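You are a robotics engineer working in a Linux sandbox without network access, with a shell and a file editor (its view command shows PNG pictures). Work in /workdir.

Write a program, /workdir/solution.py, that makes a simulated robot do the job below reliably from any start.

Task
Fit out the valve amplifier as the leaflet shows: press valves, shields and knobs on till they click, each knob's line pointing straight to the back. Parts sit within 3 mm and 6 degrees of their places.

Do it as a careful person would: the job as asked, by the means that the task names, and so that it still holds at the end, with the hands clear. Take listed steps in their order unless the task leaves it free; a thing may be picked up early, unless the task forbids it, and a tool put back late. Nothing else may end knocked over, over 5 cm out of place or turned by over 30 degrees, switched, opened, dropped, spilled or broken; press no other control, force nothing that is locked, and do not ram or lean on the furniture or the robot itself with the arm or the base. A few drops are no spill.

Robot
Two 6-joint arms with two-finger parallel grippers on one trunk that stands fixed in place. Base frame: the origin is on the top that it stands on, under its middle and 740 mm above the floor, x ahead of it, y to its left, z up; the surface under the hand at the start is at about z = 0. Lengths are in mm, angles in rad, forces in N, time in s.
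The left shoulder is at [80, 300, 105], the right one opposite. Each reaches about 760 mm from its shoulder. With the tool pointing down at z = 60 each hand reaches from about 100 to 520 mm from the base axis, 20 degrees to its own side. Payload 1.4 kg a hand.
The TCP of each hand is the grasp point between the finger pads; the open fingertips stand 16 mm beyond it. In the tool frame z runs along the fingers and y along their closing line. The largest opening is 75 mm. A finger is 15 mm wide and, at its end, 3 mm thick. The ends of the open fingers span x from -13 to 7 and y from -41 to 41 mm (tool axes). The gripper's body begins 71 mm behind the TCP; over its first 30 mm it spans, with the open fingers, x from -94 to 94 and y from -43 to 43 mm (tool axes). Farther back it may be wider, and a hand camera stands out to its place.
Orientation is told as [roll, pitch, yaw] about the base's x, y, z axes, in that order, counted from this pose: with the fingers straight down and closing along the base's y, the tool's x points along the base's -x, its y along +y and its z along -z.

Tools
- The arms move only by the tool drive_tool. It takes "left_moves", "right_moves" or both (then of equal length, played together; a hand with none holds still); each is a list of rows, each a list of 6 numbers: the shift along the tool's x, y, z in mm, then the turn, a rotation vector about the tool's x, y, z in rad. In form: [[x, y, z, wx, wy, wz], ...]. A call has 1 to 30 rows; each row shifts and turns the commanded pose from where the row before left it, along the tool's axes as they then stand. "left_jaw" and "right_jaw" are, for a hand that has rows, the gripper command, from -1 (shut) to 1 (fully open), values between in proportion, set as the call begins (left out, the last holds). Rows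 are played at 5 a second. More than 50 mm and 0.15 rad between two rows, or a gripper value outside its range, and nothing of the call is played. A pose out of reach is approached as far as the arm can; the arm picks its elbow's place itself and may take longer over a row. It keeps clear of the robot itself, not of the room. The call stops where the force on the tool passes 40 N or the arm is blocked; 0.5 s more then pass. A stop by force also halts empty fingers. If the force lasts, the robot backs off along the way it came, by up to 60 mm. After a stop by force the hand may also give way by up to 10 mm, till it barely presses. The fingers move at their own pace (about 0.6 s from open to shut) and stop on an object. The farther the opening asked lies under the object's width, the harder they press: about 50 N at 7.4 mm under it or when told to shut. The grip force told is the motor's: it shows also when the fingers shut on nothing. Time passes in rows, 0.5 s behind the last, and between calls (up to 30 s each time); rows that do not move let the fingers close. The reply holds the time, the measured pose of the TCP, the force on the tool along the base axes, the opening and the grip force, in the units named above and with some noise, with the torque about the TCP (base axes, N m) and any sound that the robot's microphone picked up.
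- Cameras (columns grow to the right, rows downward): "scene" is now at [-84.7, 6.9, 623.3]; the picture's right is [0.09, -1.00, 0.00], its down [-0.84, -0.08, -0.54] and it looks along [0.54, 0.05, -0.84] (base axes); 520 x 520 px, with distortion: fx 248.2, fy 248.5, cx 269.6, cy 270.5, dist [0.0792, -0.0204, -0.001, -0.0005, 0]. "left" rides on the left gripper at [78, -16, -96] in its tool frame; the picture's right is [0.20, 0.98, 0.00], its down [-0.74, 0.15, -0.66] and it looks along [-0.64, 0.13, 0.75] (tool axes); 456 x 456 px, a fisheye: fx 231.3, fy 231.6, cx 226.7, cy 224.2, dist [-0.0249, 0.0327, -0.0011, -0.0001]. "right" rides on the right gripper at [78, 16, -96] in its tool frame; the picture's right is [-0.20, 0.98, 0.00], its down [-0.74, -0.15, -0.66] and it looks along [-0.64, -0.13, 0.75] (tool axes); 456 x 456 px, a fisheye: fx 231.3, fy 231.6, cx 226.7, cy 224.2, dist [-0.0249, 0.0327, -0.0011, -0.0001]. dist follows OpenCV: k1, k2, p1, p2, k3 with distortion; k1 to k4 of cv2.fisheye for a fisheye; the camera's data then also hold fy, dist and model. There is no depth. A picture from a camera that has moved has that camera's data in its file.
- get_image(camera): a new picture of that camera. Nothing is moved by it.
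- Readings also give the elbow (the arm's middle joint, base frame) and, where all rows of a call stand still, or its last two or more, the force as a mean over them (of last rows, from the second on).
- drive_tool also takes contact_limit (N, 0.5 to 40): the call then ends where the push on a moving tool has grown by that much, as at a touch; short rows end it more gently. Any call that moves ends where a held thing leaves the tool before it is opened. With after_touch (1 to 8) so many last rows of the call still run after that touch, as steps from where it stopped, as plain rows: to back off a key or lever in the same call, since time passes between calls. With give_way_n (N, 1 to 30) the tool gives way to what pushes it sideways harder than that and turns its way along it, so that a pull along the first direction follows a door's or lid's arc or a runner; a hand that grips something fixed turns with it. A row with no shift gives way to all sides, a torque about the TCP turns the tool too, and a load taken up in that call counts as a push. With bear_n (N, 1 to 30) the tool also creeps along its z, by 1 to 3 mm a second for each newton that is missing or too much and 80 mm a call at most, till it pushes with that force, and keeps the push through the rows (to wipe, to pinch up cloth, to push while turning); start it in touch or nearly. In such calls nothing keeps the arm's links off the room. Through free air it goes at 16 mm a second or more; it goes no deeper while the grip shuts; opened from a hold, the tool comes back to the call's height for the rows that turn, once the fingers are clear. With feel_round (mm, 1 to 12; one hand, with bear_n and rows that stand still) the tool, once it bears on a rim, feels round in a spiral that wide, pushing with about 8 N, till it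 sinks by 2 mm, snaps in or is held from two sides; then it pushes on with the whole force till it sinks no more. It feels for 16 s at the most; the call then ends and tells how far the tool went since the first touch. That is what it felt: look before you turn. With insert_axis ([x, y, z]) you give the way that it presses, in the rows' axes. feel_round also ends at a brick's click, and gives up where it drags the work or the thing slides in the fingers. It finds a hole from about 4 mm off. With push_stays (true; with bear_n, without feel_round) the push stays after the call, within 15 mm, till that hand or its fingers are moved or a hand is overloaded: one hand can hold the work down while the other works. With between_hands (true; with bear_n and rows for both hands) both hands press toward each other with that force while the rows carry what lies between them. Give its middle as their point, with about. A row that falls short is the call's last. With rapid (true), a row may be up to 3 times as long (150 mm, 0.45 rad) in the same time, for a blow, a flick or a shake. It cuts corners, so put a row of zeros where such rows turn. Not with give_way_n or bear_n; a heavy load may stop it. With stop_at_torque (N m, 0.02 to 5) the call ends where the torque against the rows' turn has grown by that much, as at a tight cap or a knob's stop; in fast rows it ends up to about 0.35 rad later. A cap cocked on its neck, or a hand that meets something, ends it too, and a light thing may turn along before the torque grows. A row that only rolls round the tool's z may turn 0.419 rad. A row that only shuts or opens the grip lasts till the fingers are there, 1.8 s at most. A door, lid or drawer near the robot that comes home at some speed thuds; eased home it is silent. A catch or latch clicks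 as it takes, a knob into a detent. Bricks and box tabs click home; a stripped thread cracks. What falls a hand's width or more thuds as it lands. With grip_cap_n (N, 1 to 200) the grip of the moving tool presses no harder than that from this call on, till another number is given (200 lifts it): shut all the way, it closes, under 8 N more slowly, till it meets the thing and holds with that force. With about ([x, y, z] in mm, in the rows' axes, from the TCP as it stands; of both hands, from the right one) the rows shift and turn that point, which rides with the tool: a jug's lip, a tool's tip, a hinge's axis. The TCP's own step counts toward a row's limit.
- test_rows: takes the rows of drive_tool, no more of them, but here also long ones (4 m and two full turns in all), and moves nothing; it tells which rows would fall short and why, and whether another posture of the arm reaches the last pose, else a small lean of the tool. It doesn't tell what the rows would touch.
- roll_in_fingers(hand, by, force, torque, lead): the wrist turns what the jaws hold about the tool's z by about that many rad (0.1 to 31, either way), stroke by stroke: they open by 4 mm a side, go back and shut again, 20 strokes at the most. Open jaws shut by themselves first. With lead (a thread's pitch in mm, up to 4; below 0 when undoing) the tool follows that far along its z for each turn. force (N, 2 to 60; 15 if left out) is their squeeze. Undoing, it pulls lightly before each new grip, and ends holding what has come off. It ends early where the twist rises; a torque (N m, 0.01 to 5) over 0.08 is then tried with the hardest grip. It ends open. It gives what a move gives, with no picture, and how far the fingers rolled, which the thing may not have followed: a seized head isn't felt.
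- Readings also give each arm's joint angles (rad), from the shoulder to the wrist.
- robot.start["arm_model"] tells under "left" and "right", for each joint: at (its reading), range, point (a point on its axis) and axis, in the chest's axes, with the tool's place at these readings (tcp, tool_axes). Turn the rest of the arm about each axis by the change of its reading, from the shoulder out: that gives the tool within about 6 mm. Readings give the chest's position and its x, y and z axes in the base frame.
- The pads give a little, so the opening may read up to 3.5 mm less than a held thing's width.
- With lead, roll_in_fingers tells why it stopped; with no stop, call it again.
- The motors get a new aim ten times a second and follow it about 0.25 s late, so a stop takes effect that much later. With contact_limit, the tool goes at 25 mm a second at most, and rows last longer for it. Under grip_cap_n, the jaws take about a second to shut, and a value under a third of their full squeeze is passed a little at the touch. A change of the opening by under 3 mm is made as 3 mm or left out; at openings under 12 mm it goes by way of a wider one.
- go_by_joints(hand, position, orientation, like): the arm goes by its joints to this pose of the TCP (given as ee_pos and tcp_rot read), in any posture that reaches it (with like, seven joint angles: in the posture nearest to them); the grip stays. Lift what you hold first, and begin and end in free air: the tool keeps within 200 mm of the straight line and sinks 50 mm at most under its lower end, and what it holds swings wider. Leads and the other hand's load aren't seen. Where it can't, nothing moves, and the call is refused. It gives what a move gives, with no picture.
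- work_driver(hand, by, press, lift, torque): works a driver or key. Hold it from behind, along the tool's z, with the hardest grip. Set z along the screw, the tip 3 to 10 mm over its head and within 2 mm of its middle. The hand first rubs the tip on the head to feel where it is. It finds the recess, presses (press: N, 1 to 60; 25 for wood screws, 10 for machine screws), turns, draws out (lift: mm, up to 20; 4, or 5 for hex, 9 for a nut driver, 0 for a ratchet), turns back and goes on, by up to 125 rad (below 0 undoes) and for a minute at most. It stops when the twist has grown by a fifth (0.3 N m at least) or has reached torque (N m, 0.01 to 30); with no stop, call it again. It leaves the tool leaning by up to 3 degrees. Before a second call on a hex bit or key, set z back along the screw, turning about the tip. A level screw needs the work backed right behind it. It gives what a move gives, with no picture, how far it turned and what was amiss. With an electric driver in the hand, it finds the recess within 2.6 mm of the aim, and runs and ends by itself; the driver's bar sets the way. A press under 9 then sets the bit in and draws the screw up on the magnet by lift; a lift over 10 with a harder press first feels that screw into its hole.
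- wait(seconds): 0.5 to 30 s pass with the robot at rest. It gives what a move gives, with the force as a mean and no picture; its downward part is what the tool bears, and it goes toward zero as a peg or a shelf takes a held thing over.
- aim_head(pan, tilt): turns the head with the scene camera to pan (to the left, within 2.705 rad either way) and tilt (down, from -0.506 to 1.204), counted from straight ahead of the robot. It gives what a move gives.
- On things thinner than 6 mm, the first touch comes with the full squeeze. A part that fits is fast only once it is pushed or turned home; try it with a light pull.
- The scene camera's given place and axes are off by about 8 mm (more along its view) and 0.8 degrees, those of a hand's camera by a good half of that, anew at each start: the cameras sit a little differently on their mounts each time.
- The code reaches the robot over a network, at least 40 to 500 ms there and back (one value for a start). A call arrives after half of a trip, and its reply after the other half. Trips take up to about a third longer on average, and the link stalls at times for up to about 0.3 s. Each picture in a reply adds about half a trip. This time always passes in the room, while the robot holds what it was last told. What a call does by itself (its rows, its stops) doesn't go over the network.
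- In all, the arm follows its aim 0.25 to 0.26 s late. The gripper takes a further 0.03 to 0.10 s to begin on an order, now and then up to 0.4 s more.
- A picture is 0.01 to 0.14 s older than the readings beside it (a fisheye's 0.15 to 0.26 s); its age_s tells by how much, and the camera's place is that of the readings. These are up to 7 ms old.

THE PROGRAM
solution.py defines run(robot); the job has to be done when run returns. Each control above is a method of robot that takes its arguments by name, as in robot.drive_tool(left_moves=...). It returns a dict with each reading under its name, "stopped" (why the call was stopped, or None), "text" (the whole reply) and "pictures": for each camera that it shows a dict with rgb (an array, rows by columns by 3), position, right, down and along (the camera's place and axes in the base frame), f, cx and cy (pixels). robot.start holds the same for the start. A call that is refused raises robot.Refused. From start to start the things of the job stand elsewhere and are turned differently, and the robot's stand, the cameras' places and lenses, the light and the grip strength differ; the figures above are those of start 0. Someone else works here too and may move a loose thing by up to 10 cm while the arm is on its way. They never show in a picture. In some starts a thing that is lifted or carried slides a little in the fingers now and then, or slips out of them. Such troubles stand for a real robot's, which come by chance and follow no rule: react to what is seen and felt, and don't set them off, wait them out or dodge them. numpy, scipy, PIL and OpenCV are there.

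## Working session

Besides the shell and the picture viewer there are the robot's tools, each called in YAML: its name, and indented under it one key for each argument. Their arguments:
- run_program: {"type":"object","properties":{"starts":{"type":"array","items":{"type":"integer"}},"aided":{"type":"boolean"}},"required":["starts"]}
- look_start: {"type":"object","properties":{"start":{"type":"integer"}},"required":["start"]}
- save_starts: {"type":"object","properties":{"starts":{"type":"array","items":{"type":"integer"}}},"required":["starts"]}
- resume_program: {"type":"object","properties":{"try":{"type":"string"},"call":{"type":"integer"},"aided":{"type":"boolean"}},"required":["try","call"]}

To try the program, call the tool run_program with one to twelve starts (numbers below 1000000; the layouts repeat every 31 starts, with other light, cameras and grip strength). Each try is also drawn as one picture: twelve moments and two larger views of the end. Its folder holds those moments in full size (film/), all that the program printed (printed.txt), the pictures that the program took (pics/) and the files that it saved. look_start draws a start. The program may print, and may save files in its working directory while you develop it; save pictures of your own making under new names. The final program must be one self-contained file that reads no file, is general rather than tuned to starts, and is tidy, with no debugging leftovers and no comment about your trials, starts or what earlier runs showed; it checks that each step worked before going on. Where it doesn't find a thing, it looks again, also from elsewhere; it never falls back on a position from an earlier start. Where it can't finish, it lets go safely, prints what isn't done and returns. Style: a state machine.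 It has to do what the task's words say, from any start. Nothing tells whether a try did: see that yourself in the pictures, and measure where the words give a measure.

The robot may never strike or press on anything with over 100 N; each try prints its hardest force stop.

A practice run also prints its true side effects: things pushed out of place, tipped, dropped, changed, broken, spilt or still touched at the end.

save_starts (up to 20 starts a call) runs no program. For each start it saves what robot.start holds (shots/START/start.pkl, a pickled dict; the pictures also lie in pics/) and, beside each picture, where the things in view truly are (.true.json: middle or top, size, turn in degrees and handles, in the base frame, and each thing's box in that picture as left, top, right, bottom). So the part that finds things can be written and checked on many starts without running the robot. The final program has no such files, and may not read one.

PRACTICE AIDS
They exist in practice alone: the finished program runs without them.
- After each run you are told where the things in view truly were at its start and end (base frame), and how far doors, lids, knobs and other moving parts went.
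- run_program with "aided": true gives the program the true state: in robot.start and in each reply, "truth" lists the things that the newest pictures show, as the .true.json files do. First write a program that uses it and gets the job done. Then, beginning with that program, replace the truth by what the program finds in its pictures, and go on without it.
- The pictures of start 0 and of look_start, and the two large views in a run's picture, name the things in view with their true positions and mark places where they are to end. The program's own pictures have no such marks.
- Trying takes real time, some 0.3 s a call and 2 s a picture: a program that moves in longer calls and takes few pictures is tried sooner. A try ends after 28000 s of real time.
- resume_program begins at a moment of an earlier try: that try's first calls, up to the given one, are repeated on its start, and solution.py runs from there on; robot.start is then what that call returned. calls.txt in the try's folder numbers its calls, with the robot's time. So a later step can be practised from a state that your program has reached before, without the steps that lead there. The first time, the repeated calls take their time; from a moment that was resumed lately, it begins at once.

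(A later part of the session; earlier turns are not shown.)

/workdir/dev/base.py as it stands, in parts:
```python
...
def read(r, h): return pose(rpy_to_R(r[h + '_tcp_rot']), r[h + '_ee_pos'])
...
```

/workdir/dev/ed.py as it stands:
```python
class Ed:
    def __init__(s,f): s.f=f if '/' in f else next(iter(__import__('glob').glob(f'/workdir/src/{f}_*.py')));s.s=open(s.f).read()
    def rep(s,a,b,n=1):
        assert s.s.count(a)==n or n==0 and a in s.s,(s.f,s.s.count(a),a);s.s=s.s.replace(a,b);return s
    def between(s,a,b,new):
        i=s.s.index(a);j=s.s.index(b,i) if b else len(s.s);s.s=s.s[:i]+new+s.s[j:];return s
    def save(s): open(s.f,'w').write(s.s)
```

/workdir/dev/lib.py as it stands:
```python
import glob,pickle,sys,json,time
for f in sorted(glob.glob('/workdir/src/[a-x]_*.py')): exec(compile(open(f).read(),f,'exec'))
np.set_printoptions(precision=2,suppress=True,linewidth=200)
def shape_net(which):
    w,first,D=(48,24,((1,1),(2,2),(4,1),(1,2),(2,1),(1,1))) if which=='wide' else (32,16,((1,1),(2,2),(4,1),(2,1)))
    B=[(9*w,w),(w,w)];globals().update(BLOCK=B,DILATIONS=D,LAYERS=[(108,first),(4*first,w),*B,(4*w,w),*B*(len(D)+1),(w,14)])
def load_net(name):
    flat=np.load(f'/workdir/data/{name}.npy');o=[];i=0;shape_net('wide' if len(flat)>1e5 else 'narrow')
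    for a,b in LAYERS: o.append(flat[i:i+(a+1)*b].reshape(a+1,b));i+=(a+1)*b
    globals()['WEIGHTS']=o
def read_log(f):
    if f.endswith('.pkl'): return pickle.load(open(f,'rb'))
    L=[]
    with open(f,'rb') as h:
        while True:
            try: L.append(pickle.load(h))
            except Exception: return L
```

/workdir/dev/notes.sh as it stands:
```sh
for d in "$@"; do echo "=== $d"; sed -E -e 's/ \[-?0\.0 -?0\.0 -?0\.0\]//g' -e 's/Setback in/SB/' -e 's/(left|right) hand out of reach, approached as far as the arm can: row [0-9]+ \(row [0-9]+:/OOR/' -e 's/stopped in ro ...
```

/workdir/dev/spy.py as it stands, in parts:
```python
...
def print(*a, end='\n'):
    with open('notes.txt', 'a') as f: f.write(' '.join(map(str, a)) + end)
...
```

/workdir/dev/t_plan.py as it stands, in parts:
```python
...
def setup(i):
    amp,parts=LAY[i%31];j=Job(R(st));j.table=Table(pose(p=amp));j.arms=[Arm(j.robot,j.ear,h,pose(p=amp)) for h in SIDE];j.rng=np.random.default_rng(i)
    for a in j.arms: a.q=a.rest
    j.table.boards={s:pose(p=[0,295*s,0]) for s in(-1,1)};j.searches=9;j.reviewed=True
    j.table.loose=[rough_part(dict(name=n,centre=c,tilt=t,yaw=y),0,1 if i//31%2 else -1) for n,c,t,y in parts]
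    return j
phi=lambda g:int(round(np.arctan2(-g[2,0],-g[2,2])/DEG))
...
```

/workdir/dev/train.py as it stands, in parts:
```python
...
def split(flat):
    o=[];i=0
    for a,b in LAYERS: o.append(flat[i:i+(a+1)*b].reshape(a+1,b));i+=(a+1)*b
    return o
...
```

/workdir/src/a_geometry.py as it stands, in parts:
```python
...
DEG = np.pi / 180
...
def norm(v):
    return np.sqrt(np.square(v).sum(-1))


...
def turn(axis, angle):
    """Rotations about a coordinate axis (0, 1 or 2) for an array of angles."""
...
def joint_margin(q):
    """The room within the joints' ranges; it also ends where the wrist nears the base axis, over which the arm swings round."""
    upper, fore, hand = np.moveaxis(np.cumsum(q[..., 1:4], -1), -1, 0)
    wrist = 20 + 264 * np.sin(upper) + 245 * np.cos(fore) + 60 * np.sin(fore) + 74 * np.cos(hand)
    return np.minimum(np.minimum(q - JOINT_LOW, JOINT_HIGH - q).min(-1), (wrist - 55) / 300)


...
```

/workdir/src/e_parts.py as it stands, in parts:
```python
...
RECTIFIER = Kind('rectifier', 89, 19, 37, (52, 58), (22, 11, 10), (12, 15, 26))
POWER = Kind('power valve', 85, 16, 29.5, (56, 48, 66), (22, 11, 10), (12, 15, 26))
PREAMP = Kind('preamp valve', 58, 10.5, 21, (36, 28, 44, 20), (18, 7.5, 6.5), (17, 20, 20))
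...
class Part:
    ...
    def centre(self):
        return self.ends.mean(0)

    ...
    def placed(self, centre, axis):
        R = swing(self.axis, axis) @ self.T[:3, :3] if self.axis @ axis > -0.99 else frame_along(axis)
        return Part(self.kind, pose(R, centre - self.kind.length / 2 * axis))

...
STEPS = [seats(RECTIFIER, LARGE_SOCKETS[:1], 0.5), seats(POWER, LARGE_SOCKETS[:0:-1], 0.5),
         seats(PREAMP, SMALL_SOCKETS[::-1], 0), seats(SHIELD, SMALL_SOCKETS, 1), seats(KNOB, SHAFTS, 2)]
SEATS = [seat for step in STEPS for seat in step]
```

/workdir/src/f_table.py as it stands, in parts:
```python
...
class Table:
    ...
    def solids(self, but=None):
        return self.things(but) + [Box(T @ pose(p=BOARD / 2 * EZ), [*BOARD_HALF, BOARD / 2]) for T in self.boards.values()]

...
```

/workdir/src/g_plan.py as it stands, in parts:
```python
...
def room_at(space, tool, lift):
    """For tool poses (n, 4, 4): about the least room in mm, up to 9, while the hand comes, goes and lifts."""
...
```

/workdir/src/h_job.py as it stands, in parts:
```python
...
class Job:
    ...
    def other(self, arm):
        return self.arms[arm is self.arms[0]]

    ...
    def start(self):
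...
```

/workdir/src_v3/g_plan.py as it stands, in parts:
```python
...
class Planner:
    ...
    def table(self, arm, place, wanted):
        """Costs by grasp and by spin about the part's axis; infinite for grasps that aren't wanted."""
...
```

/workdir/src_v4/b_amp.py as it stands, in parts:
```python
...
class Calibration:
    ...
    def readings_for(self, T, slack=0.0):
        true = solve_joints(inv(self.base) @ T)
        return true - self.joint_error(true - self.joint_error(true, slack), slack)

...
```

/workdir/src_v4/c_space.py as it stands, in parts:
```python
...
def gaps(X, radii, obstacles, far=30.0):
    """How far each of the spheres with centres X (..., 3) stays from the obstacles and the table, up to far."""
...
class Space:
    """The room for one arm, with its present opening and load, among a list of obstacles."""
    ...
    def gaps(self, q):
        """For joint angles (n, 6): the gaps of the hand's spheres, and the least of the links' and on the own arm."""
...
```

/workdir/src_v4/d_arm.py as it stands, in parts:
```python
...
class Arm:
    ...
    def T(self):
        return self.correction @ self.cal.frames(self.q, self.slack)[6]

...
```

```bash
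cd /workdir && cat data/net3.log | cut -c1-200 | head -30; ls -la data/net3*; pkill -f dev/train.py; cat dev/train.py; rm -rf runs/028_*/log.pkl runs/028_*/pics
```

```text
22091 14074.443863638662
100 11s ce 0.279 err 1.31 pooled [1.   1.5  1.13 1.65]
/workdir/dev/train.py:56: RuntimeWarning: invalid value encountered in power
  im=F(level*gain)*(im/F(level))**F(gam)*np.exp(rng.normal(size=3)*.07).astype(F);level=level*gain*np.exp(rng.normal()*.15)
2000 221s ce nan err nan pooled [nan nan nan nan]
4000 594s ce nan err nan pooled [nan nan nan nan]
6000 853s ce nan err nan pooled [nan nan nan nan]
8000 1091s ce nan err nan pooled [nan nan nan nan]
10000 1370s ce nan err nan pooled [nan nan nan nan]
12000 1764s ce nan err nan pooled [nan nan nan nan]
14000 2011s ce nan err nan pooled [nan nan nan nan]
16000 2247s ce nan err nan pooled [nan nan nan nan]
-rw-r--r-- 1 agent agent    690 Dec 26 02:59 data/net3.log
-rw-r--r-- 1 agent agent 809368 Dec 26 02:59 data/net3.npy
import os
os.environ['OPENBLAS_NUM_THREADS']='1'
exec(open('dev/lib.py').read()); exec(open('dev/truth.py').read())
import multiprocessing as mp
shape_net('wide')
cv2.setNumThreads(1)
F=np.float32
def grid(H,W,step,pad=0): return np.stack(np.meshgrid((np.arange(-pad,W//step+pad)+.5)*step-W/2,(np.arange(-pad,H//step+pad)+.5)*step-H/2),-1)
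SHAPES=[(128,64),(96,80),(64,96)];GR={s:(grid(*s,4),grid(*s,8,1)) for s in SHAPES}
def fake_knob(im,eye,P,T,rng,s):
    """P: world points of the cut's pixels (H,W,3)"""
    R=T[:3,:3].astype(F);o=((eye-T[:3,3])@R).astype(F);H,Wd=P.shape[:2];c=apply(T,9*EZ)
    off=norm(np.cross(unit(P-eye),c-eye));i,j=np.nonzero(off<19)
    if len(i)<20: return im
    i0,i1,j0,j1=i.min(),i.max()+1,j.min(),j.max()+1;d=unit(cv2.resize((P[i0:i1,j0:j1]-eye).astype(F),None,fx=2,fy=2))@R
    best=np.full(d.shape[:2],1e9);N=np.zeros(d.shape);a=np.square(d[...,:2]).sum(-1)+1e-9;b=d[...,:2]@o[:2]
    for r,z0,z1 in ((13.5,0,3.2),(10.5,3.2,17),(9.8,17,18)):
        disc=b*b-a*(o[:2]@o[:2]-r*r);t=(-b-np.sqrt(disc.clip(0)))/a;X=o+t[...,None]*d;hit=(disc>0)&(X[...,2]>z0)&(X[...,2]<z1)&(t<best);best[hit]=t[hit];N[hit]=unit(X[hit]*[1,1,0]+EZ*(r*.9*((X[hit][:,2:]-z1+1.2)/1.2).clip(0)))
        for z,sg in ((z0,-1),(z1,1)):
            t=(z-o[2])/(d[...,2]+1e-9);X=o+t[...,None]*d;hit=(norm(X[...,:2])<r)&(t<best)&(t>0)&(sg*d[...,2]<0);best[hit]=t[hit];N[hit]=sg*EZ
    m=best<1e8;X=o+np.where(m,best,0)[...,None]*d;rr=norm(X[...,:2]);n=N@R.T;dw=d@R.T;tone=np.ones(m.shape)
    tone[(X[...,2]<.01)&(rr<3.05)]=rng.uniform(.08,.45);tone[np.abs(X[...,2]-14.7)<.35]=rng.uniform(.35,.9);tone[(X[...,2]>17.9)&(np.abs(X[...,1])<.65)&(X[...,0]>1.5)&(X[...,0]<9.3)]=rng.uniform(.15,.4)
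    tone*=1-rng.uniform(0,.25)*np.exp(-np.hypot(rr-10.5,X[...,2]-3.2)/3)
    light=rng.uniform(.4,.65)+rng.uniform(.1,.28)*n[...,2];gloss=0
    for _ in range(2): l=unit(rng.normal(size=3)*[1,1,.5]+.9*EZ);light=light+rng.uniform(0,.2)*(n@l).clip(0);gloss=gloss+rng.uniform(0,.16)*((n*unit(l-dw)).sum(-1)).clip(0)**30
    if rng.random()<.3: light=light*(1-rng.uniform(.1,.5)/(1+np.exp((X-9*EZ)@unit(rng.normal(size=3))/rng.uniform(1.5,6))))
    col=rng.uniform(150,300)*((tone*light)[...,None]*[1,.965,.81]*np.exp(rng.normal(size=3)*.035)+np.asarray(gloss)[...,None])*m[...,None]
    L=np.zeros((H,Wd,4),F);L[i0:i1,j0:j1]=cv2.resize(np.dstack([col.clip(0,250),m]).astype(F),(j1-j0,i1-i0),interpolation=cv2.INTER_AREA);L=cv2.GaussianBlur(L,(0,0),norm(c-eye)/231/s*rng.uniform(.55,1.))
    if rng.random()<.8: im=im*(1-F(rng.uniform(.1,.5))*np.exp(-np.square(norm(np.cross(unit(P-eye),c-12*EZ+rng.normal(size=3)*[4,4,0]-eye))/rng.uniform(12,20))**1.5))[...,None].astype(F)
    return im*(1-L[...,3:])+L[...,:3]+L[...,3:]*cv2.blur(rng.standard_normal((H,Wd,3),F),(2,2))*F(rng.uniform(1,6))
def with_fake(e,v,rng):
    for _ in range(6):
        near=rng.random()<.25 and not e.get('own',1);uv=rng.normal([228,228],[8,25]) if near else rng.uniform([70,50],[390,260]);r=v.rays(uv);D=rng.uniform(115,150) if near else np.clip((v.eye[2]-15)/max(-r[2],.01),110,330);c=v.eye+D*r;px=(uv/4).astype(int).clip(0,113)
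        if not near and e['lo'][px[1],px[0]]<D/2: continue
        if any(norm(np.cross(r,x-v.eye))*D/norm(x-v.eye)<34 for en in e['ends'] for x in (*en,en.mean(0))): continue
        az=rng.uniform(0,6.3);a=axis_of(az,rng.choice([98,98,98,180,180,0,rng.uniform(0,180),rng.uniform(0,180)])*DEG) if not near else unit(rng.normal(size=3))
        p=Part(KNOB,np.eye(4)).placed(c,unit(a+1e-4)).spun(rng.uniform(0,6.3));far=np.full((114,114),255,'u1')
        return dict(e,labs=e['labs']+[dict(k=4,c=c,a=a,why='lying',noise=.5)],ends=np.concatenate([e['ends'],p.ends[None]]),p=np.append(e['p']*0,1),fake=p.T,**(dict(lo=far,hi=far) if near else {}))
    return e
def crop(e,v,rng,target,up,shape,aug=True):
    H,Wd=shape;CELL,GC=GR[shape];d=target-v.eye;D=norm(d);s=PIXEL*np.exp(rng.normal()*rng.choice([.05,.15])*aug)
    z=d/D;x=unit(np.cross(-up,z));A=np.column_stack([x,np.cross(z,x),z])
    if aug and rng.random()<.5: A=A*[-1,1,1]
    m=v.project(target+s*GC@A[:,:2].T).astype(F);m=cv2.resize(m,(Wd+16,H+16),interpolation=cv2.INTER_LINEAR)[8:-8,8:-8]
    im=cv2.remap(v.rgb,m,None,cv2.INTER_LINEAR).astype(F);level=e['level']
    hide=None
    if 'fake' in e: im=fake_knob(im,v.eye,target+s*grid(H,Wd,1)@A[:,:2].T,e['fake'],rng,s)
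    if aug:
        if rng.random()<.22:
            hide=np.zeros((H,Wd),'u1');c0=rng.uniform(-1,1,2)*[Wd/2,H/2]+[Wd/2,H/2];a=rng.uniform(0,6.3);u=np.array([np.cos(a),np.sin(a)]);n_=u[::-1]*[1,-1];b=rng.uniform(3,10)
            cv2.fillConvexPoly(hide,np.array([c0+b*n_,c0-b*n_,c0+90*u-rng.uniform(10,40)*n_,c0+90*u+rng.uniform(10,40)*n_]).astype(np.int32),1);mask=cv2.blur(hide.astype(F),(3,3))[...,None]
            y0,x0=rng.integers(90,240,2);other=v.rgb[y0:y0+H,x0:x0+Wd].astype(F) if rng.random()<.4 else F(level*rng.uniform(.35,.8))+rng.standard_normal((H,Wd,1),F)*F(2)
            im=im+mask*(other-im);hide=hide[2::4,2::4]>0
        if rng.random()<.25: im=cv2.GaussianBlur(im,(0,0),rng.uniform(.4,1.))
        gain=np.exp(rng.normal()*.2);gam=np.exp(rng.normal()*.12)
        im=F(level*gain)*(im/F(level))**F(gam)*np.exp(rng.normal(size=3)*.07).astype(F);level=level*gain*np.exp(rng.normal()*.15)
        if rng.random()<.5: k=np.exp(rng.normal()*.2);im=cv2.transform(im,np.eye(3)*k+(1-k)/3)
        if rng.random()<.35: im+=cv2.resize(rng.standard_normal((H*3//4,Wd*3//4,3),F),(Wd,H))*F(rng.uniform(1,5))
        im=im.clip(0,255)
    cls=np.zeros(CELL.shape[:2],int);w=np.ones(cls.shape,F);off=np.zeros(cls.shape+(2,2),F);depth=np.full(cls.shape,1e9);who=np.full(cls.shape,-1);rng_=np.zeros(cls.shape);wo=np.zeros(cls.shape,F);nz=np.zeros(cls.shape,F)
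    ends=(e['ends']-v.eye)@A;pp=ends[...,:2]/np.maximum(ends[...,2:],1)*D/s
    for n in np.flatnonzero((ends[...,2].min(1)>30)&(np.abs(pp.mean(1))<[Wd/2+80,H/2+80]).all(1)):
        l=e['labs'][n];k=KINDS[l['k']];p=pp[n];z=ends[n,:,2].mean();sc=D/z/s
        if l['a'] is None: m_=norm(CELL-p[0])<(k.length/2+10)*sc;w[m_]=0;cls[m_]=0;wo[m_]=0;depth[m_]=0;continue
        q=p.mean(0)+(p-p.mean(0))*(1-min(1.2*k.radius/k.length,.5));u=q[1]-q[0];t=((CELL-q[0])@u/(u@u+1e-6)).clip(0,1);dist=norm(CELL-q[0]-t[...,None]*u)/sc
        zz=z-12*(k is SHIELD);inside=(dist<k.radius*.85)&(zz<depth);du=(p[1]-p[0])/(k.length*sc);amiss=abs(du[0]) if du[1]<0 else norm(du)
        if amiss>.62: w[inside]=1;cls[inside]=0;wo[inside]=0;depth[inside]=zz;continue
        w[(dist<k.radius*1.25+1)&(cls==0)]=0;ok=amiss<.36 and .65<sc*PIXEL<1.5 and l['why']!='unlisted'
        cls[inside]=(l['k']+1)*ok;depth[inside]=zz;off[inside]=(p-CELL[inside][:,None]);w[inside]=ok;wo[inside]=ok*l.get('trust',1);who[inside]=n;nz[inside]=l.get('noise',e['noise'])/PIXEL;d0,d1=norm(ends[n]);rng_[inside]=d0+(d1-d0)*t[inside]-.7*k.radius
    if cls.any():
        i,j=np.nonzero(cls);uv=m[i*4+2,j*4+2];out=~v.inside(uv,0);px=(uv/4).astype(int).clip(0,113);dd=rng_[i,j]
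        maybe=e['lo'][px[:,1],px[:,0]]<dd/2;sure=(e['hi'][px[:,1],px[:,0]]<dd/2)|out
        w[i[maybe],j[maybe]]=.1;wo[i[maybe],j[maybe]]*=.6;cls[i[sure],j[sure]]=0;wo[i[sure],j[sure]]=0;w[i[sure],j[sure]]=.6
    if hide is not None: w[hide&(cls>0)]=.3;cls[hide]=0;wo[hide]=0
    return np.log(im+F(10))-F(np.log(level+10)),cls,w,off,wo,who,nz
def load_sets(patterns):
    S=[]
    for f in sorted(x for a in patterns.split(',') for x in glob.glob(f'sets/{a}.idx')):
        fd=os.open(f[:-3]+'bin',os.O_RDONLY)
        for e in pickle.load(open(f,'rb')): e['fd']=fd;S.append(e)
    return S
FAKE=float(os.environ.get('FAKE',.11))
K3=np.ones((3,3),'u1')
def opened(e):
    at,a,b=e['at'];raw=os.pread(e['fd'],a+b,at);v=view_of(dict(e,jpg=raw[:a]));depth=cv2.imdecode(np.frombuffer(raw[a:],'u1'),0)
    if 'p' not in e:
        e['level']=np.exp(v.level)-10;c=np.array([l['c'] for l in e['labs']]).reshape(-1,3)
        e['ends']=np.array([l['c']+np.outer([-.5,.5],(l['a'] if l['a'] is not None else 0*EZ)*KINDS[l['k']].length) for l in e['labs']]).reshape(-1,2,3)
        e['p']=np.array([{'held':9,'lying':4,'stand':1,'unknown':.001,'unlisted':.001}[l['why']] for l in e['labs']])*(norm(c-v.eye)<400)*v.inside(v.project(c),5)*(200/norm(c-v.eye).clip(120))**2 if len(c) else np.zeros(0)
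        if len(c):
            P=e['ends'][:,:1]+(e['ends'][:,1:]-e['ends'][:,:1])*np.linspace(.1,.9,7)[:,None];px=(v.project(P)/4).astype(int).clip(0,113);R=np.array([KINDS[l['k']].radius for l in e['labs']])
            e['vis']=(depth[px[...,1],px[...,0]]>(norm(P-v.eye)-R[:,None])/2).mean(1);e['p']*=.05+e['vis']
    return dict(e,lo=cv2.erode(depth,K3),hi=cv2.dilate(depth,K3)),v
def batch(S,rng,n):
    while n>0:
        e,v=opened(S[np.searchsorted(PS,rng.random())]);e=with_fake(e,v,rng) if rng.random()<FAKE else e;p=e['p']
        for _ in range(2):
            up=EZ if rng.random()<.3 else rng.normal(size=3);shape=SHAPES[rng.integers(3)];r=rng.random()
            if p.sum()>.01 and r<.86:
                l=e['labs'][rng.choice(len(p),p=p/p.sum())];t=l['c'];k=KINDS[l['k']]
                if r<.74 and l['a'] is not None:
                    up=l['a']+rng.normal(size=3)*rng.choice([.05,.17]);seen=norm(np.cross(up,unit(t-v.eye)))*k.length;shape=SHAPES[0 if seen>50 else 1 if rng.random()<.7 else 2]
                    if r<.06+.14*(k is KNOB): up=-up if rng.random()<.5 else rng.normal(size=3)
                t=t+rng.normal(size=3)*rng.choice([4,8,12])
            else:
                r=v.rays(rng.uniform(50,400,2));t=v.eye+r*np.clip((v.eye[2]-rng.uniform(10,80))/max(-r[2],.01),100,420)
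            n-=1;yield crop(e,v,rng,t,up,shape)
def nb(x,step=(1,1)):
    H,W,C=x.shape;a,b=step;p=np.zeros((H+2*a,W+2*b,C),F);p[a:-a,b:-b]=x;s=p.strides
    return np.ndarray((H,W,3,3,C),F,p,0,(s[0],s[1],s[0]*a,s[1]*b,s[2])).reshape(H,W,9*C)
def s2d(x): H,W,C=x.shape;return x.reshape(H//2,2,W//2,2,C).transpose(0,2,1,3,4).reshape(H//2,W//2,4*C)
def d2s(x): H,W,C=x.shape;return x.reshape(H,W,2,2,C//4).transpose(0,2,1,3,4).reshape(2*H,2*W,C//4)
def step(Wt,FL,G,x,cls,w,off,wo,who,nz):
    X={}
    def dense(i,x): X[i]=x.reshape(-1,x.shape[-1]);y=X[i]@Wt[i][1:];y+=Wt[i][0];return y.reshape(*x.shape[:2],-1)
    def back(i,g,need=True):
        g2=g.reshape(-1,g.shape[-1]);G[i][1:]+=X[i].T@g2;G[i][0]+=ONE[:len(g2)]@g2
        if need: return (g2@Wt[i][1:].T).reshape(*g.shape[:2],-1)
    def act(i,g): g*=(X[i]>0).reshape(g.shape);return g
    def res(i,x,d=(1,1)): return x+dense(i+1,np.maximum(dense(i,nb(x,d)),0))
    def res_back(i,g,d=(1,1)):
        h=act(i+1,back(i+1,g));back(i,h,False);return g+(nb(h,d).reshape(-1,9*h.shape[2])@FL[i]).reshape(g.shape)
    fine=res(2,dense(1,s2d(np.maximum(dense(0,nb(s2d(x))),0))));c=dense(4,s2d(np.maximum(fine,0)))
    for j,d in enumerate(DILATIONS): c=res(5+2*j,c,d)
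    j=5+2*len(DILATIONS);y=dense(j+2,np.maximum(res(j,fine+c.repeat(2,0).repeat(2,1)),0))
    g=np.zeros_like(y);z=y[...,:6];p=np.exp(z-z.max(-1,keepdims=True));p/=p.sum(-1,keepdims=True);oh=np.eye(6,dtype=F)[cls];pt=(p*oh).sum(-1)
    g[...,:6]=(p-oh)*(w*(.4+1-pt))[...,None];ce=-(np.log(pt+1e-9)*w).sum();m=(cls>0)&(wo>0);stat=np.zeros(8);stat[0]=ce/100
    if m.any():
        ym=y[m];e=ym[:,6:10]*8-off[m].reshape(-1,4);r=np.sqrt(e*e+.02);ls=ym[:,10:].clip(-2,4);s0=np.exp(ls);nm=nz[m][:,None];s=s0+nm;k=.22*np.sqrt(s)*wo[m][:,None]*np.where(nm>1.5,.6,1)
        ge=e/(r*s)*k;gs=(1/s-r/s**2)*s0*k;wm=who[m];stat[1:3]=np.log(r).mean(1).sum(),len(r)
        for n in np.unique(wm):
            sel=wm==n
            if sel.sum()<14 or wo[m][sel].mean()<.65*wo[m][sel].max(): continue
            noise=nm[sel][0,0];a=1/s0[sel]**2;tot=a.sum(0);a/=tot;E=(a*e[sel]).sum(0);sp=np.sqrt(8/tot)+noise;R=np.sqrt(E*E+(.6*noise)**2);gE=POOL*E/R/np.sqrt(sp)*wo[m][sel].max()*(.4 if noise>1.5 else 1)
            ge[sel]+=gE*a;gs[sel]+=(gE*a*(e[sel]-E)*-2*.3).clip(-.5,.5)
            if noise<.5: stat[3:7]+=np.log(np.abs(E)+.3);stat[7]+=1
        g[m,6:10]=ge*8*.4;g[m,10:]=gs*((ls>-2)|(gs<0))*((ls<4)|(gs>0))
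    g=res_back(j,act(j+2,back(j+2,g/100)));gc=g[::2,::2]+g[1::2,::2]+g[::2,1::2]+g[1::2,1::2]
    for j,d in list(enumerate(DILATIONS))[::-1]: gc=res_back(5+2*j,gc,d)
    g=res_back(2,g+d2s(act(4,back(4,gc))));back(0,d2s(act(1,back(1,g))),False);return stat
ONE=np.ones(8192,F);POOL=float(os.environ.get('POOL',4))
def split(flat):
    o=[];i=0
    for a,b in LAYERS: o.append(flat[i:i+(a+1)*b].reshape(a+1,b));i+=(a+1)*b
    return o
SIZE=sum((a+1)*b for a,b in LAYERS)
def grads(flat,out,rng,B):
    Wt=split(flat);out[:]=0;G=split(out);FL={i:np.ascontiguousarray(W[1:].reshape(9,-1,W.shape[1])[::-1].transpose(0,2,1).reshape(9*W.shape[1],-1)) for i,W in enumerate(Wt) if len(W)==BLOCK[0][0]+1}
    return np.sum([step(Wt,FL,G,*s) for s in batch(S,rng,B)],0)
def orth(M):
    T=M.shape[0]>M.shape[1];X=(M.T if T else M)/(np.linalg.norm(M)+1e-9)
    for _ in range(5): A=X@X.T;X=3.4445*X+(-4.775*A+2.0315*A@A)@X
    return X.T if T else X
if __name__=='__main__':
    name,sets,steps,lr=sys.argv[1],sys.argv[2],int(sys.argv[3]),float(sys.argv[4]);B=8
    S=load_sets(sets);PS=np.array([e['weight']*{'cal':.4,'survey':1.1,'inspect':1.3,'align':1.6,'press':1.6}.get(e['tag'],1) for e in S]);print(len(S),PS.sum());PS=np.cumsum(PS/PS.sum());PS[-1]=1
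    sh=[np.frombuffer(mp.RawArray('f',SIZE),F) for _ in range(2)];rng=np.random.default_rng(int(time.time()));flat=np.zeros(SIZE,F)
    for i,W in enumerate(split(flat)): W[1:]=rng.normal(size=W[1:].shape)*np.sqrt(2/len(W))*(.2 if len(W)==BLOCK[1][0]+1 else 1)
    split(flat)[-1][0,[0,10,11,12,13]]=3,2,2,2,2
    if len(sys.argv)>5: flat=np.load(sys.argv[5])
    a,b=mp.Pipe()
    def work():
        r=np.random.default_rng(int(time.time())+1)
        while b.recv(): b.send(grads(sh[0],sh[1],r,B))
    mp.get_context('fork').Process(target=work,daemon=True).start()
    g=np.zeros(SIZE,F);m=g.copy();v=g.copy();acc=0;t0=time.time();gn=None
    for it in range(1,steps+1):
        sh[0][:]=flat;a.send(1);st=grads(sh[0],g,rng,B)+a.recv();g+=sh[1];acc=acc+st
        n=np.linalg.norm(g);gn=n if gn is None else .98*gn+.02*min(n,2*gn);g*=min(1,1.5*gn/n)
        rate=lr*min(it/200,1,(steps-it)/(.7*steps)+.005);m=.95*m+.05*g;v=.995*v+.005*g*g;adam=m/(1-.95**it)/(np.sqrt(v/(1-.995**it))+1e-9);nest=.95*m+.05*g
        for i,(W,M,A) in enumerate(zip(split(flat),split(nest),split(adam))):
            if i==len(LAYERS)-1: W-=rate*.15*A
            else: W[0]-=rate*.2*A[0];W[1:]-=rate*(orth(M[1:])+.02*W[1:])
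        if it%2000==0 or it==100:
            k=100 if it==100 else 2000;print(it,f'{time.time()-t0:.0f}s ce {acc[0]/k/16:.3f} err {np.exp(acc[1]/acc[2]):.2f} pooled {np.exp(acc[3:7]/max(acc[7],1))-.3}',flush=True);acc=0;np.save(f'data/{name}.npy',flat)
    np.save(f'data/{name}.npy',flat)
```

```bash
cd /workdir && python3 - <<'EOF'
exec(open('dev/ed.py').read())
e=Ed('dev/train.py')
e.rep("e['fake'],rng,s)\n","e['fake'],rng,s).clip(0,255)\n")
e.rep("        n=np.linalg.norm(g);gn=","        if not np.isfinite(g).all(): print('skip',it,flush=True);continue\n        n=np.linalg.norm(g);gn=")
e.save()
EOF
nohup python3 dev/train.py net3 '*' 24000 0.004 data/net2.npy > data/net3.log 2>&1 &
cd /workdir; for r in 141 147 150; do echo == $r; W=300 bash dev/notes.sh runs/026_start$r | grep -v '^  !!' | sed -E 's/ f\([^)]*,([^,)]*)\)/ \1/g' | sed -n 5,16p; done; python3 - <<'EOF'
import pickle,numpy as np
L=pickle.load(open('/workdir/data/layouts.tab','rb'))
for i in range(31):
    amp,parts=L[i]
    print(i,amp[:2],[(np.round(c).astype(int).tolist(),t,y) for n,c,t,y in parts if 'preamp' in n and t>5])
EOF
```

```text
== 141
#86 t590 power  [38, 294, 52] [-0.0 -1.3 -1.5] t0/0 l6@15 seat (shift 5 line_up) | al [-0.2 -0.3 1.2] t2/2 SNAP 23 => t0/0
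#102 t686 preamp [-33, 235, 38] [0.8 -1.1 -1.0] t0/0 l7@23 seat | al [2.0 0.9 -0.3] t2/2 SNAP 17 => [1.0 0.0 0.0] t0/2
#119 t791 preamp [-123, 382, 10] [-0.8 1.4 0.5] t90/89 l21@82 rest90 toRest PUT [-0.4 3.4 -0.5] t90/91
#128 t855 preamp [-131, 272, 10] [-1.7 0.7 0.5] t90/91SB make_plan: no grasp reaches the preamp valve
#131 t881 preamp [107, 352, 10] [0.6 2.5 0.5] t90/91 l14@52 seat | al [0.9 0.3 1.5] t1/0 SNAP 17 => t0/1
#144 t971 preamp [-130, 273, 10] [-0.5 2.0 0.5] t90/91SB make_plan: no grasp reaches the preamp valve
#147 t992 preamp [-131, 272, 10] [-1.5 1.2 0.5] t90/91SB make_plan: no grasp reaches the preamp valve
#150 t1009 preamp [-130, 272, 10] [-0.7 0.6 0.5] t90/91SB make_plan: no grasp reaches the preamp valve
#153 t1032 preamp [-130, 272, 10] [-1.4 0.7 0.5] t90/91SB make_plan: no grasp reaches the preamp valve
#156 t1053 preamp [-131, 273, 10] [-1.9 1.6 0.5] t90/91SB make_plan: no grasp reaches the preamp valve
#159 t1072 preamp [-131, 272, 10] [-1.8 1.1 0.5] t90/91SB make_plan: no grasp reaches the preamp valve
#162 t1091 preamp [-130, 273, 10] [-1.1 1.9 0.5] t90/91SB make_plan: no grasp reaches the preamp valve
== 147
#105 t692 power  [42, 233, 52] [0.4 0.4 -1.5] t0/0 l7@15 seat (shift 5 line_up) | al [0.6 -1.6 1.0] t1/0 RETRY | al [0.1 -0.4 2.8] t2/0 SNAP 23 => [-1.0 1.0 0.0] t0/1
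#135 t855 preamp [-28, 232, 38] [-0.0 -0.6 -1.0] t0/0 l8@30 seat | al [1.1 -1.2 0.7] t1/0 SNAP 21 => t0/1
#153 t945 preamp [-28, 357, 38] [-0.3 -0.3 -1.0] t0/0 l6@15 seat (shift 5 line_up) | al [0.9 0.6 1.0] t0/3 RETRY | al [-1.1 0.1 1.9] t1/2 SNAP 17 => [-1.0 0.0 0.0] t0/2
#178 t1059 preamp [-139, 253, 10] [-1.6 2.5 0.5] t90/91 r25@112 rest90
#182 t1127 preamp [-140, 253, 10] [-2.7 2.5 0.5] t90/91 r26@112 rest90
#186 t1200 preamp [-139, 252, 10] [-1.6 1.7 0.5] t90/91 r29@112 rest90
#190 t1258 preamp [-139, 252, 10] [-1.9 1.6 0.5] t90/91 r30@112 rest90
#194 t1318 preamp [-139, 252, 10] [-2.1 2.0 0.5] t90/91 r30@112 rest90
#198 t1377 preamp [-140, 252, 10] [-2.7 1.8 0.5] t90/91 r31@112 rest90
#202 t1452 preamp [-139, 251, 10] [-1.0 0.5 0.5] t90/91 r31@112 rest90
#206 t1510 preamp [-139, 251, 10] [-1.2 1.3 0.5] t90/91 r32@112 rest90
#210 t1578 preamp [-139, 251, 10] [-0.9 0.6 0.5] t90/91 r34@112 rest90
== 150
#80 t582 power  [44, 296, 51] [1.6 0.7 -1.5] t0/0 l7@15 seat (shift 4 line_up) | al [0.4 -1.6 0.9] t0/1 SNAP 23 => t0/0
#96 t703 preamp [-28, 232, 38] [0.5 -1.2 -1.0] t0/0 l7@30 seat (shift 5 line_up) | al [4.0 -1.0 1.2] t1/3 RETRY | al [3.8 -1.0 1.7] t1/3 SNAP 17 => [1.0 -1.0 0.0] t0/2
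#124 t851 preamp [-28, 294, 38] [-0.4 -0.9 -1.0] t0/0 l6@23 seat (shift 5 line_up) | al [2.7 0.1 -0.0] t1/2 RETRY | al [0.8 -0.1 1.1] t1/2 RETRY | al [-0.5 0.4 1.2] t2/4 RETRY | al [-0.6 0.1 1.8] t1/5 SNAP 17 => [-2.0 0.0 0.0] t0/4
#163 t1033 preamp [-105, 384, 10] [0.2 0.3 0.5] t90/91SB make_plan: no grasp reaches the preamp valve
#166 t1046 preamp [-104, 385, 10] [0.6 0.6 0.5] t90/91SB make_plan: no grasp reaches the preamp valve
#169 t1064 preamp [-104, 385, 10] [0.8 1.2 0.5] t90/91SB make_plan: no grasp reaches the preamp valve
#174 t1095 preamp [-105, 385, 10] [0.4 0.9 0.5] t90/91SB make_plan: no grasp reaches the preamp valve
#177 t1113 preamp [-105, 386, 10] [0.1 1.6 0.5] t90/91SB make_plan: no grasp reaches the preamp valve
#180 t1141 preamp [-104, 385, 11] [0.8 0.8 0.5] t90/91SB make_plan: no grasp reaches the preamp valve
#183 t1156 preamp [-105, 386, 10] [0.0 2.0 0.5] t90/91SB make_plan: no grasp reaches the preamp valve
#186 t1179 preamp [-104, 386, 11] [0.5 1.9 0.5] t90/91SB make_plan: no grasp reaches the preamp valve
#189 t1198 preamp [-105, 386, 10] [0.3 1.9 0.5] t90/91SB make_plan: no grasp reaches the preamp valve
0 [285.  50.] []
1 [285.  50.] [([-109, 442, 10], 91, -69.0), ([-91, 322, 16], 112, 179.0)]
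2 [ 235. -100.] [([-62, 357, 19], 91, 44.0)]
3 [285.  50.] [([-143, 377, 10], 91, 1.0)]
4 [285. -50.] [([-75, 379, 19], 91, 40.0)]
5 [285. -50.] [([-138, 306, 10], 91, 0.0)]
6 [285. -50.] [([-70, 343, 19], 91, 25.0)]
7 [285. -50.] [([-134, 383, 10], 89, -4.0)]
8 [285. -50.] [([-128, 366, 10], 91, 32.0), ([-95, 342, 15], 77, 131.0)]
9 [ 235. -100.] [([-92, 351, 16], 110, -140.0)]
10 [285. -50.] [([-154, 352, 10], 91, -169.0)]
11 [285.  50.] [([-109, 375, 10], 91, -173.0)]
12 [285.  50.] [([-135, 274, 10], 91, -129.0)]
13 [285.  50.] [([-146, 348, 10], 91, -13.0)]
14 [285. -50.] []
15 [285.   0.] [([-125, 358, 10], 91, -43.0)]
16 [285.   0.] []
17 [285. -50.] [([-122, 381, 10], 89, 14.0), ([-129, 271, 10], 91, 48.0)]
18 [285. -50.] []
19 [285. -50.] []
20 [285.  50.] [([-63, 348, 19], 89, 4.0)]
21 [285.  50.] []
22 [285.  50.] []
23 [285. -50.] [([-137, 250, 10], 91, -137.0)]
24 [285.  50.] []
25 [285.  50.] []
26 [ 235. -100.] [([-105, 384, 10], 91, 153.0)]
27 [285. -50.] []
28 [285.  50.] []
29 [285. -50.] [([-130, 297, 10], 89, -126.0)]
30 [285. -50.] []
```

```bash
cd /workdir && cat > dev/t_why.py <<'EOF'
exec(open('dev/t_plan.py').read().split("if __name__")[0])
def case(i):
    j=setup(i)
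    j.table.loose=[p for p in j.table.loose if p.kind not in (RECTIFIER,POWER) and not (p.kind is PREAMP and p.tilt<.1)]
    j.table.fitted=[s for s in SEATS if s.kind in (RECTIFIER,POWER)]+STEPS[2][:2]
    return j
if __name__=='__main__':
  for i in map(int,sys.argv[1:]):
    j=case(i)
    for part in [p for p in j.table.loose if p.kind is PREAMP]:
      for yaw in (0,-30,30):
        p=part.placed(part.centre,turn(2,yaw*DEG)@part.axis)
        for arm in j.arms:
          for grip in (PREAMP.across,PREAMP.by_ends):
            if yaw and grip is PREAMP.by_ends: continue
            sp=Space(arm,j.table.solids(part)+j.other(arm).solids(j.other(arm).rest,75),grip.width+10)
            G=grip.grasps.reshape(-1,4,4);T=p.T@G;k=T[:,2,2]<0;T=T[k];G=G[k];q=arm.readings_for(T);k=joint_margin(q)>.04;T=T[k];q=q[k];G=G[k]
            if not len(q): print(i,yaw,arm.name,'no ik');continue
            hand,room=sp.gaps(q);h=(hand+3*(sp.hand[:,3]<3.2)).min(1);r=room_at(sp,T,24);b=np.minimum(h,room).argmax()
            print(i,p.centre.round(),yaw,arm.name[0],int(grip.width),'ik',len(q),'hand ok',(h>0).sum(),'room ok',(room>0).sum(),'both',((h>0)&(room>0)).sum(),'all',(r>0).sum(),'best',h[b].round(1),room[b].round(1),r.max().round(1),phi(G[b]),np.round(q[b],2).tolist())
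EOF
python3 dev/t_why.py 26 10 17 23; tail -1 data/net3.log
```

```text
26 [-105.  384.   10.] 0 l 21 ik 5861 hand ok 301 room ok 531 both 10 all 3 best 3.3 23.2 1.9 60 [0.69, -0.01, 0.95, 1.13, -0.21, -0.36]
26 [-105.  384.   10.] 0 l 58 ik 29 hand ok 11 room ok 0 both 0 all 0 best -22.3 -29.9 -29.9 -180 [-0.39, 0.46, 0.7, 1.28, 0.05, 0.07]
26 [-105.  384.   10.] 0 r 21 ik 2367 hand ok 0 room ok 551 both 0 all 0 best -6.9 30.0 -6.9 112 [1.23, 0.93, -0.4, 0.37, 0.72, 0.57]
26 0 right no ik
26 [-105.  384.   10.] -30 l 21 ik 5412 hand ok 188 room ok 409 both 3 all 1 best 1.1 2.5 1.1 68 [0.11, -0.1, 0.96, 1.15, -0.05, -0.49]
26 [-105.  384.   10.] -30 r 21 ik 2537 hand ok 0 room ok 616 both 0 all 0 best -4.8 30.0 -4.8 105 [1.29, 0.87, -0.39, 0.4, 0.31, 0.92]
26 [-105.  384.   10.] 30 l 21 ik 5813 hand ok 307 room ok 484 both 0 all 0 best -0.8 18.8 -0.8 -98 [-0.47, -0.03, 0.89, 1.24, -0.15, 1.13]
26 [-105.  384.   10.] 30 r 21 ik 2387 hand ok 0 room ok 617 both 0 all 0 best -4.2 30.0 -4.2 142 [1.26, 0.77, -0.09, 0.01, 0.6, 0.19]
10 [-154.  352.   10.] 0 l 21 ik 5873 hand ok 331 room ok 488 both 1 all 0 best 0.4 14.0 -0.7 -120 [-0.7, 0.07, 0.91, 1.2, 0.08, 0.76]
10 [-154.  352.   10.] 0 l 58 ik 29 hand ok 11 room ok 0 both 0 all 0 best -22.3 -9.3 -22.3 -180 [0.15, 0.46, 0.7, 1.28, -0.04, -0.01]
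10 [-154.  352.   10.] 0 r 21 ik 2301 hand ok 0 room ok 692 both 0 all 0 best -7.9 30.0 -7.9 150 [1.19, 0.95, -0.21, -0.18, 0.91, 0.48]
10 0 right no ik
10 [-154.  352.   10.] -30 l 21 ik 5906 hand ok 305 room ok 508 both 17 all 8 best 5.4 9.9 5.4 60 [0.87, 0.01, 0.93, 1.14, -0.2, -0.32]
10 [-154.  352.   10.] -30 r 21 ik 2299 hand ok 0 room ok 626 both 0 all 0 best -10.5 30.0 -10.5 120 [1.2, 1.13, -0.64, 0.26, 0.87, 0.66]
10 [-154.  352.   10.] 30 l 21 ik 5662 hand ok 254 room ok 338 both 5 all 3 best 1.2 30.0 1.2 -105 [-0.17, -0.1, 0.91, 1.17, -0.11, 0.76]
10 [-154.  352.   10.] 30 r 21 ik 2414 hand ok 0 room ok 720 both 0 all 0 best -14.6 30.0 -14.6 142 [1.28, 0.99, -0.63, 0.6, 0.73, -0.77]
17 [-122.  381.   10.] 0 l 21 ik 5623 hand ok 360 room ok 1203 both 117 all 100 best 6.6 6.6 5.0 68 [-0.57, -0.23, 1.01, 1.07, 0.26, 0.72]
17 [-122.  381.   10.] 0 l 58 ik 27 hand ok 16 room ok 5 both 0 all 0 best 4.2 -2.5 -2.5 -180 [0.28, 0.2, 0.71, 1.19, 0.0, 0.04]
17 [-122.  381.   10.] 0 r 21 ik 2131 hand ok 1 room ok 610 both 1 all 0 best 2.0 30.0 -0.9 -45 [1.29, 1.11, -0.89, 0.69, 0.48, -0.29]
17 0 right no ik
17 [-122.  381.   10.] -30 l 21 ik 5504 hand ok 320 room ok 1075 both 116 all 109 best 7.7 14.1 7.6 -90 [0.58, -0.49, 1.04, 1.02, -0.02, -0.71]
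17 [-122.  381.   10.] -30 r 21 ik 2135 hand ok 0 room ok 653 both 0 all 0 best -2.5 30.0 -2.5 -52 [1.28, 1.04, -0.71, 0.53, 0.41, 0.32]
17 [-122.  381.   10.] 30 l 21 ik 5251 hand ok 347 room ok 944 both 99 all 94 best 8.0 12.8 8.0 90 [-0.04, -0.47, 1.02, 1.01, -0.02, 0.76]
17 [-122.  381.   10.] 30 r 21 ik 2320 hand ok 0 room ok 828 both 0 all 0 best -16.2 30.0 -16.2 52 [1.25, 0.85, -0.1, -0.06, 0.3, 1.94]
17 [-129.  271.   10.] 0 l 21 ik 3998 hand ok 140 room ok 173 both 2 all 2 best 0.9 8.2 0.9 75 [-0.46, 0.09, 0.73, 1.12, -0.25, 0.36]
17 [-129.  271.   10.] 0 l 58 ik 72 hand ok 33 room ok 10 both 2 all 0 best 5.4 12.8 -0.1 -180 [-0.04, -0.21, 0.98, 1.04, -0.26, -0.85]
17 [-129.  271.   10.] 0 r 21 ik 2821 hand ok 6 room ok 1116 both 6 all 2 best 5.3 30.0 1.4 -68 [1.31, 0.98, -0.79, 1.18, 0.37, -1.07]
17 [-129.  271.   10.] 0 r 58 ik 24 hand ok 6 room ok 9 both 3 all 0 best 1.2 10.3 -0.3 -180 [1.4, 0.95, -0.74, 1.03, -0.17, 0.54]
17 [-129.  271.   10.] -30 l 21 ik 4961 hand ok 198 room ok 423 both 10 all 10 best 2.1 17.1 2.1 90 [-0.51, -0.13, 0.86, 1.1, -0.25, 0.78]
17 [-129.  271.   10.] -30 r 21 ik 2000 hand ok 2 room ok 787 both 2 all 1 best 2.6 30.0 2.5 -68 [1.29, 0.99, -0.79, 1.11, 0.37, -0.51]
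17 [-129.  271.   10.] 30 l 21 ik 4064 hand ok 228 room ok 394 both 76 all 76 best 7.8 9.1 7.8 90 [-0.58, -0.34, 0.96, 0.97, 0.0, -0.37]
17 [-129.  271.   10.] 30 r 21 ik 2801 hand ok 39 room ok 1192 both 39 all 28 best 3.9 30.0 3.9 82 [1.23, 0.97, -0.73, 1.15, 0.17, 1.44]
23 [-137.  250.   10.] 0 l 21 ik 3536 hand ok 136 room ok 187 both 0 all 0 best -1.3 9.3 -1.3 -105 [-0.48, 0.14, 0.72, 1.14, -0.39, 0.5]
23 [-137.  250.   10.] 0 l 58 ik 73 hand ok 34 room ok 14 both 7 all 0 best 5.5 19.0 -0.1 -180 [-0.18, -0.23, 1.0, 1.0, -0.29, -0.9]
23 [-137.  250.   10.] 0 r 21 ik 2653 hand ok 6 room ok 948 both 6 all 6 best 6.2 30.0 6.2 112 [1.34, 0.85, -0.56, 1.05, 0.31, -0.95]
23 [-137.  250.   10.] 0 r 58 ik 24 hand ok 9 room ok 6 both 3 all 0 best 0.2 0.4 -1.7 -180 [1.42, 0.87, -0.58, 1.0, -0.23, 0.64]
23 [-137.  250.   10.] -30 l 21 ik 4291 hand ok 188 room ok 417 both 1 all 1 best 0.4 14.6 0.4 -98 [-0.71, -0.06, 0.82, 1.11, -0.2, 0.69]
23 [-137.  250.   10.] -30 r 21 ik 2172 hand ok 16 room ok 827 both 16 all 15 best 5.5 30.0 5.5 120 [1.35, 0.63, -0.13, 0.59, 0.21, -0.4]
23 [-137.  250.   10.] 30 l 21 ik 3696 hand ok 244 room ok 462 both 79 all 78 best 7.9 30.0 7.9 -90 [-0.7, -0.31, 0.93, 0.93, -0.0, -0.4]
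23 [-137.  250.   10.] 30 r 21 ik 2925 hand ok 26 room ok 1213 both 26 all 21 best 3.4 30.0 3.4 -98 [1.27, 0.81, -0.46, 1.04, 0.11, 1.57]
100 11s ce 0.292 err 1.32 pooled [0.99 1.46 1.18 1.65]
```

look_start:
  start: 26

```text
time_s: 0.0
left_ee_pos: [398.0, 293.9, 117.3]
left_tcp_rot: [-0.014, 0.004, 0.005]
left_ft_force: [-0.2, 0.2, -0.6]
left_torque: [-0.03, 0.01, -0.02]
left_width: 75.0
left_gripper_force: 0.1
left_joint angles: [0.009, 0.433, 0.0, 1.328, 1.384, 1.557, 0.016]
left_elbow: [191.0, 298.9, 345.0]
right_ee_pos: [398.2, -294.8, 125.0]
right_tcp_rot: [0.012, 0.011, -0.005]
right_ft_force: [0.2, 0.2, -0.1]
right_torque: [0.0, -0.03, 0.01]
right_width: 75.0
right_gripper_force: 0.1
right_joint angles: [0.007, 0.443, 0.0, 1.285, 1.424, 1.559, 0.014]
right_elbow: [193.1, -298.9, 344.0]
chest position: [-0.0, 0.0, 104.9]
chest axes: [[1.0, 0.0, 0.0], [0.0, 1.0, 0.0], [0.0, 0.0, 1.0]]
head pan, tilt: [-0.201, 1.052]
pictures: runs/029_start26/pics/000_scene.png, runs/029_start26/pics/000_right.png, runs/029_start26/pics/000_left.png
```

View /workdir/runs/029_start26/pics/000_scene.png

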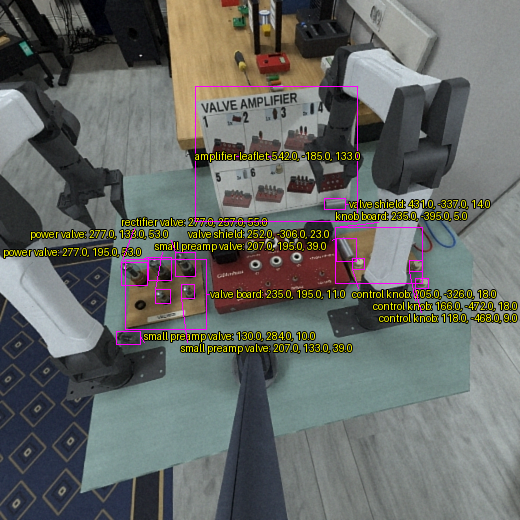

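```bash
cd /workdir && grep -a "!!" runs/026_start147/notes.txt | cut -c1-250 | head -5; grep -ah "robot's body" runs/02[3-6]*/notes.txt | sed -E 's/.*!! ([a-z_]+) .* (left|right) q (\[[^]]*\]).*/\1 \2 \3/' | sort | uniq -c | sort -k3,3 | head -40; python3 -c "
import pickle
s=pickle.load(open('shots/0/start.pkl','rb'));print(s.keys());print(s['arm_model']['right'])"
```

```text
  !! pick t=1088.0 #179 right q [1.38, 0.73, -0.4, 0.85, 0.31, -0.89] F [0.6, 0.4, 1.8] f 17 | right hand out of reach, approached as far as the arm can: row 6 (row 6: the arm would meet the robot's body; short by 4.0 mm and 0.0 rad)
  !! pick t=1158.1 #183 right q [1.38, 0.73, -0.39, 0.84, 0.29, -0.88] F [0.3, 1.7, 2.1] f 17 | right hand out of reach, approached as far as the arm can: row 7 (row 7: the arm would meet the robot's body; short by 7.0 mm and 0.0 rad)
  !! pick t=1224.8 #187 right q [1.38, 0.73, -0.39, 0.84, 0.3, -0.89] F [0.5, -0.7, 2.2] f 17 | right hand out of reach, approached as far as the arm can: row 6 (row 6: the arm would meet the robot's body; short by 7.0 mm and 0.0 rad)
  !! pick t=1282.2 #191 right q [1.38, 0.74, -0.39, 0.83, 0.3, -0.86] F [0.8, 0.3, 2.7] f 17 | right hand out of reach, approached as far as the arm can: row 7 (row 7: the arm would meet the robot's body; short by 6.0 mm and 0.0 rad)
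  !! pick t=1341.9 #195 right q [1.42, 0.57, -0.11, 0.57, 0.2, -0.89] F [-0.7, -3.6, 1.7] f 17 | right hand out of reach, approached as far as the arm can: row 5 (row 5: the arm would meet the robot's body; short by 6.0 mm and 0.017 rad)
      1 survey left [1.34, 0.27, 0.58, 1.34, -0.17, -0.19]
      1 align right [0.71, -0.51, 0.78, 1.15, 0.09, -0.47]
      1 calibrate right [0.06, -1.02, 0.9, 1.16, 0.4, 1.72]
      1 leave right [0.8, -0.6, 1.09, 0.26, -0.19, 0.2]
      1 leave right [0.81, -0.57, 1.09, 0.24, -0.17, 0.07]
      1 leave right [0.83, -0.56, 1.07, 0.26, -0.25, 0.18]
      1 leave right [1.0, -0.72, 1.12, 0.29, -0.39, 0.19]
      1 leave right [1.03, -0.58, 1.2, 0.03, -0.59, 0.31]
      1 leave right [1.33, -0.78, 1.21, 0.48, -0.98, 0.74]
      1 pick right [-0.84, -0.73, 1.11, 0.95, 0.09, -1.16]
      1 pick right [1.37, 0.76, -0.45, 0.9, 0.32, -0.85]
      1 pick right [1.37, 0.78, -0.47, 0.91, 0.32, -0.85]
      1 pick right [1.38, 0.73, -0.39, 0.84, 0.29, -0.88]
      1 pick right [1.38, 0.73, -0.39, 0.84, 0.3, -0.89]
      1 pick right [1.38, 0.73, -0.4, 0.85, 0.31, -0.89]
      1 pick right [1.38, 0.74, -0.39, 0.83, 0.3, -0.86]
      1 pick right [1.38, 0.74, -0.4, 0.86, 0.31, -0.88]
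      1 pick right [1.38, 0.77, -0.44, 0.87, 0.31, -0.84]
      1 pick right [1.39, 0.78, -0.55, 0.99, 0.3, -0.84]
      1 pick right [1.41, 0.62, -0.19, 0.66, 0.21, -0.84]
      1 pick right [1.42, 0.57, -0.11, 0.57, 0.2, -0.89]
      1 pick right [1.44, 0.58, -0.19, 0.67, 0.18, -0.83]
      1 press right [0.71, -0.4, 0.75, 1.17, 0.09, -0.47]
      1 press right [0.71, -0.41, 0.75, 1.17, 0.08, -0.44]
      1 press right [0.79, -0.6, 1.09, 0.13, -0.23, 0.14]
      1 press right [0.8, -0.57, 1.05, 0.15, -0.24, 0.15]
      1 press right [0.8, -0.61, 1.06, 0.17, -0.2, 0.19]
      1 press right [0.81, -0.58, 1.05, 0.15, -0.19, 0.07]
      1 press right [0.83, -0.57, 1.04, 0.18, -0.27, 0.16]
      1 press right [0.9, -0.56, 1.14, 0.0, -0.48, 0.23]
      1 press right [1.0, -0.74, 1.09, 0.2, -0.39, 0.19]
      1 press right [1.03, -0.6, 1.16, -0.04, -0.62, 0.3]
      2 press right [1.32, -0.77, 1.21, 0.43, -1.01, 0.73]
dict_keys(['stopped', 'text', 'time_s', 'left_ee_pos', 'left_tcp_rot', 'left_ft_force', 'left_torque', 'left_width', 'left_gripper_force', 'left_joint angles', 'left_elbow', 'right_ee_pos', 'right_tcp_rot', 'right_ft_force', 'right_torque', 'right_width', 'right_gripper_force', 'right_joint angles', 'right_elbow', 'chest position', 'chest axes', 'head pan, tilt', 'pictures', 'arm_model'])
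{'at': [0.00925, 0.44209, 0.0, 1.28474, 1.42506, 1.55875, 0.00314], 'range': [[-2.58309, 3.01942], [-1.53589, 2.05949], [0.0, 0.0], [0.03491, 3.05433], [-1.53589, 1.53589], [0.03491, 3.10669], [-2.05949, 2.05949]], 'point': [[60.0, -300.0, -40.9], [80.0, -299.8, 0.0], [80.0, -299.8, 0.0], [193.0, -298.8, 238.6], [444.3, -296.5, 259.9], [483.0, -296.1, 185.5], [443.2, -296.1, 150.6]], 'axis': [[0.0, 0.0, 1.0], [-0.0092, 1.0, 0.0], [0.0, 0.0, 0.0], [-0.0092, 1.0, 0.0], [-0.0092, 1.0, 0.0], [-0.9999, -0.0092, 0.0102], [-0.0103, 0.0119, -0.9999]], 'slides': [False, False, False, False, False, False, False], 'tcp': [397.8, -294.8, 20.0], 'tool_axes': [[-0.9999, -0.006, 0.0102], [-0.0059, 0.9999, 0.012], [-0.0103, 0.0119, -0.9999]]}
```

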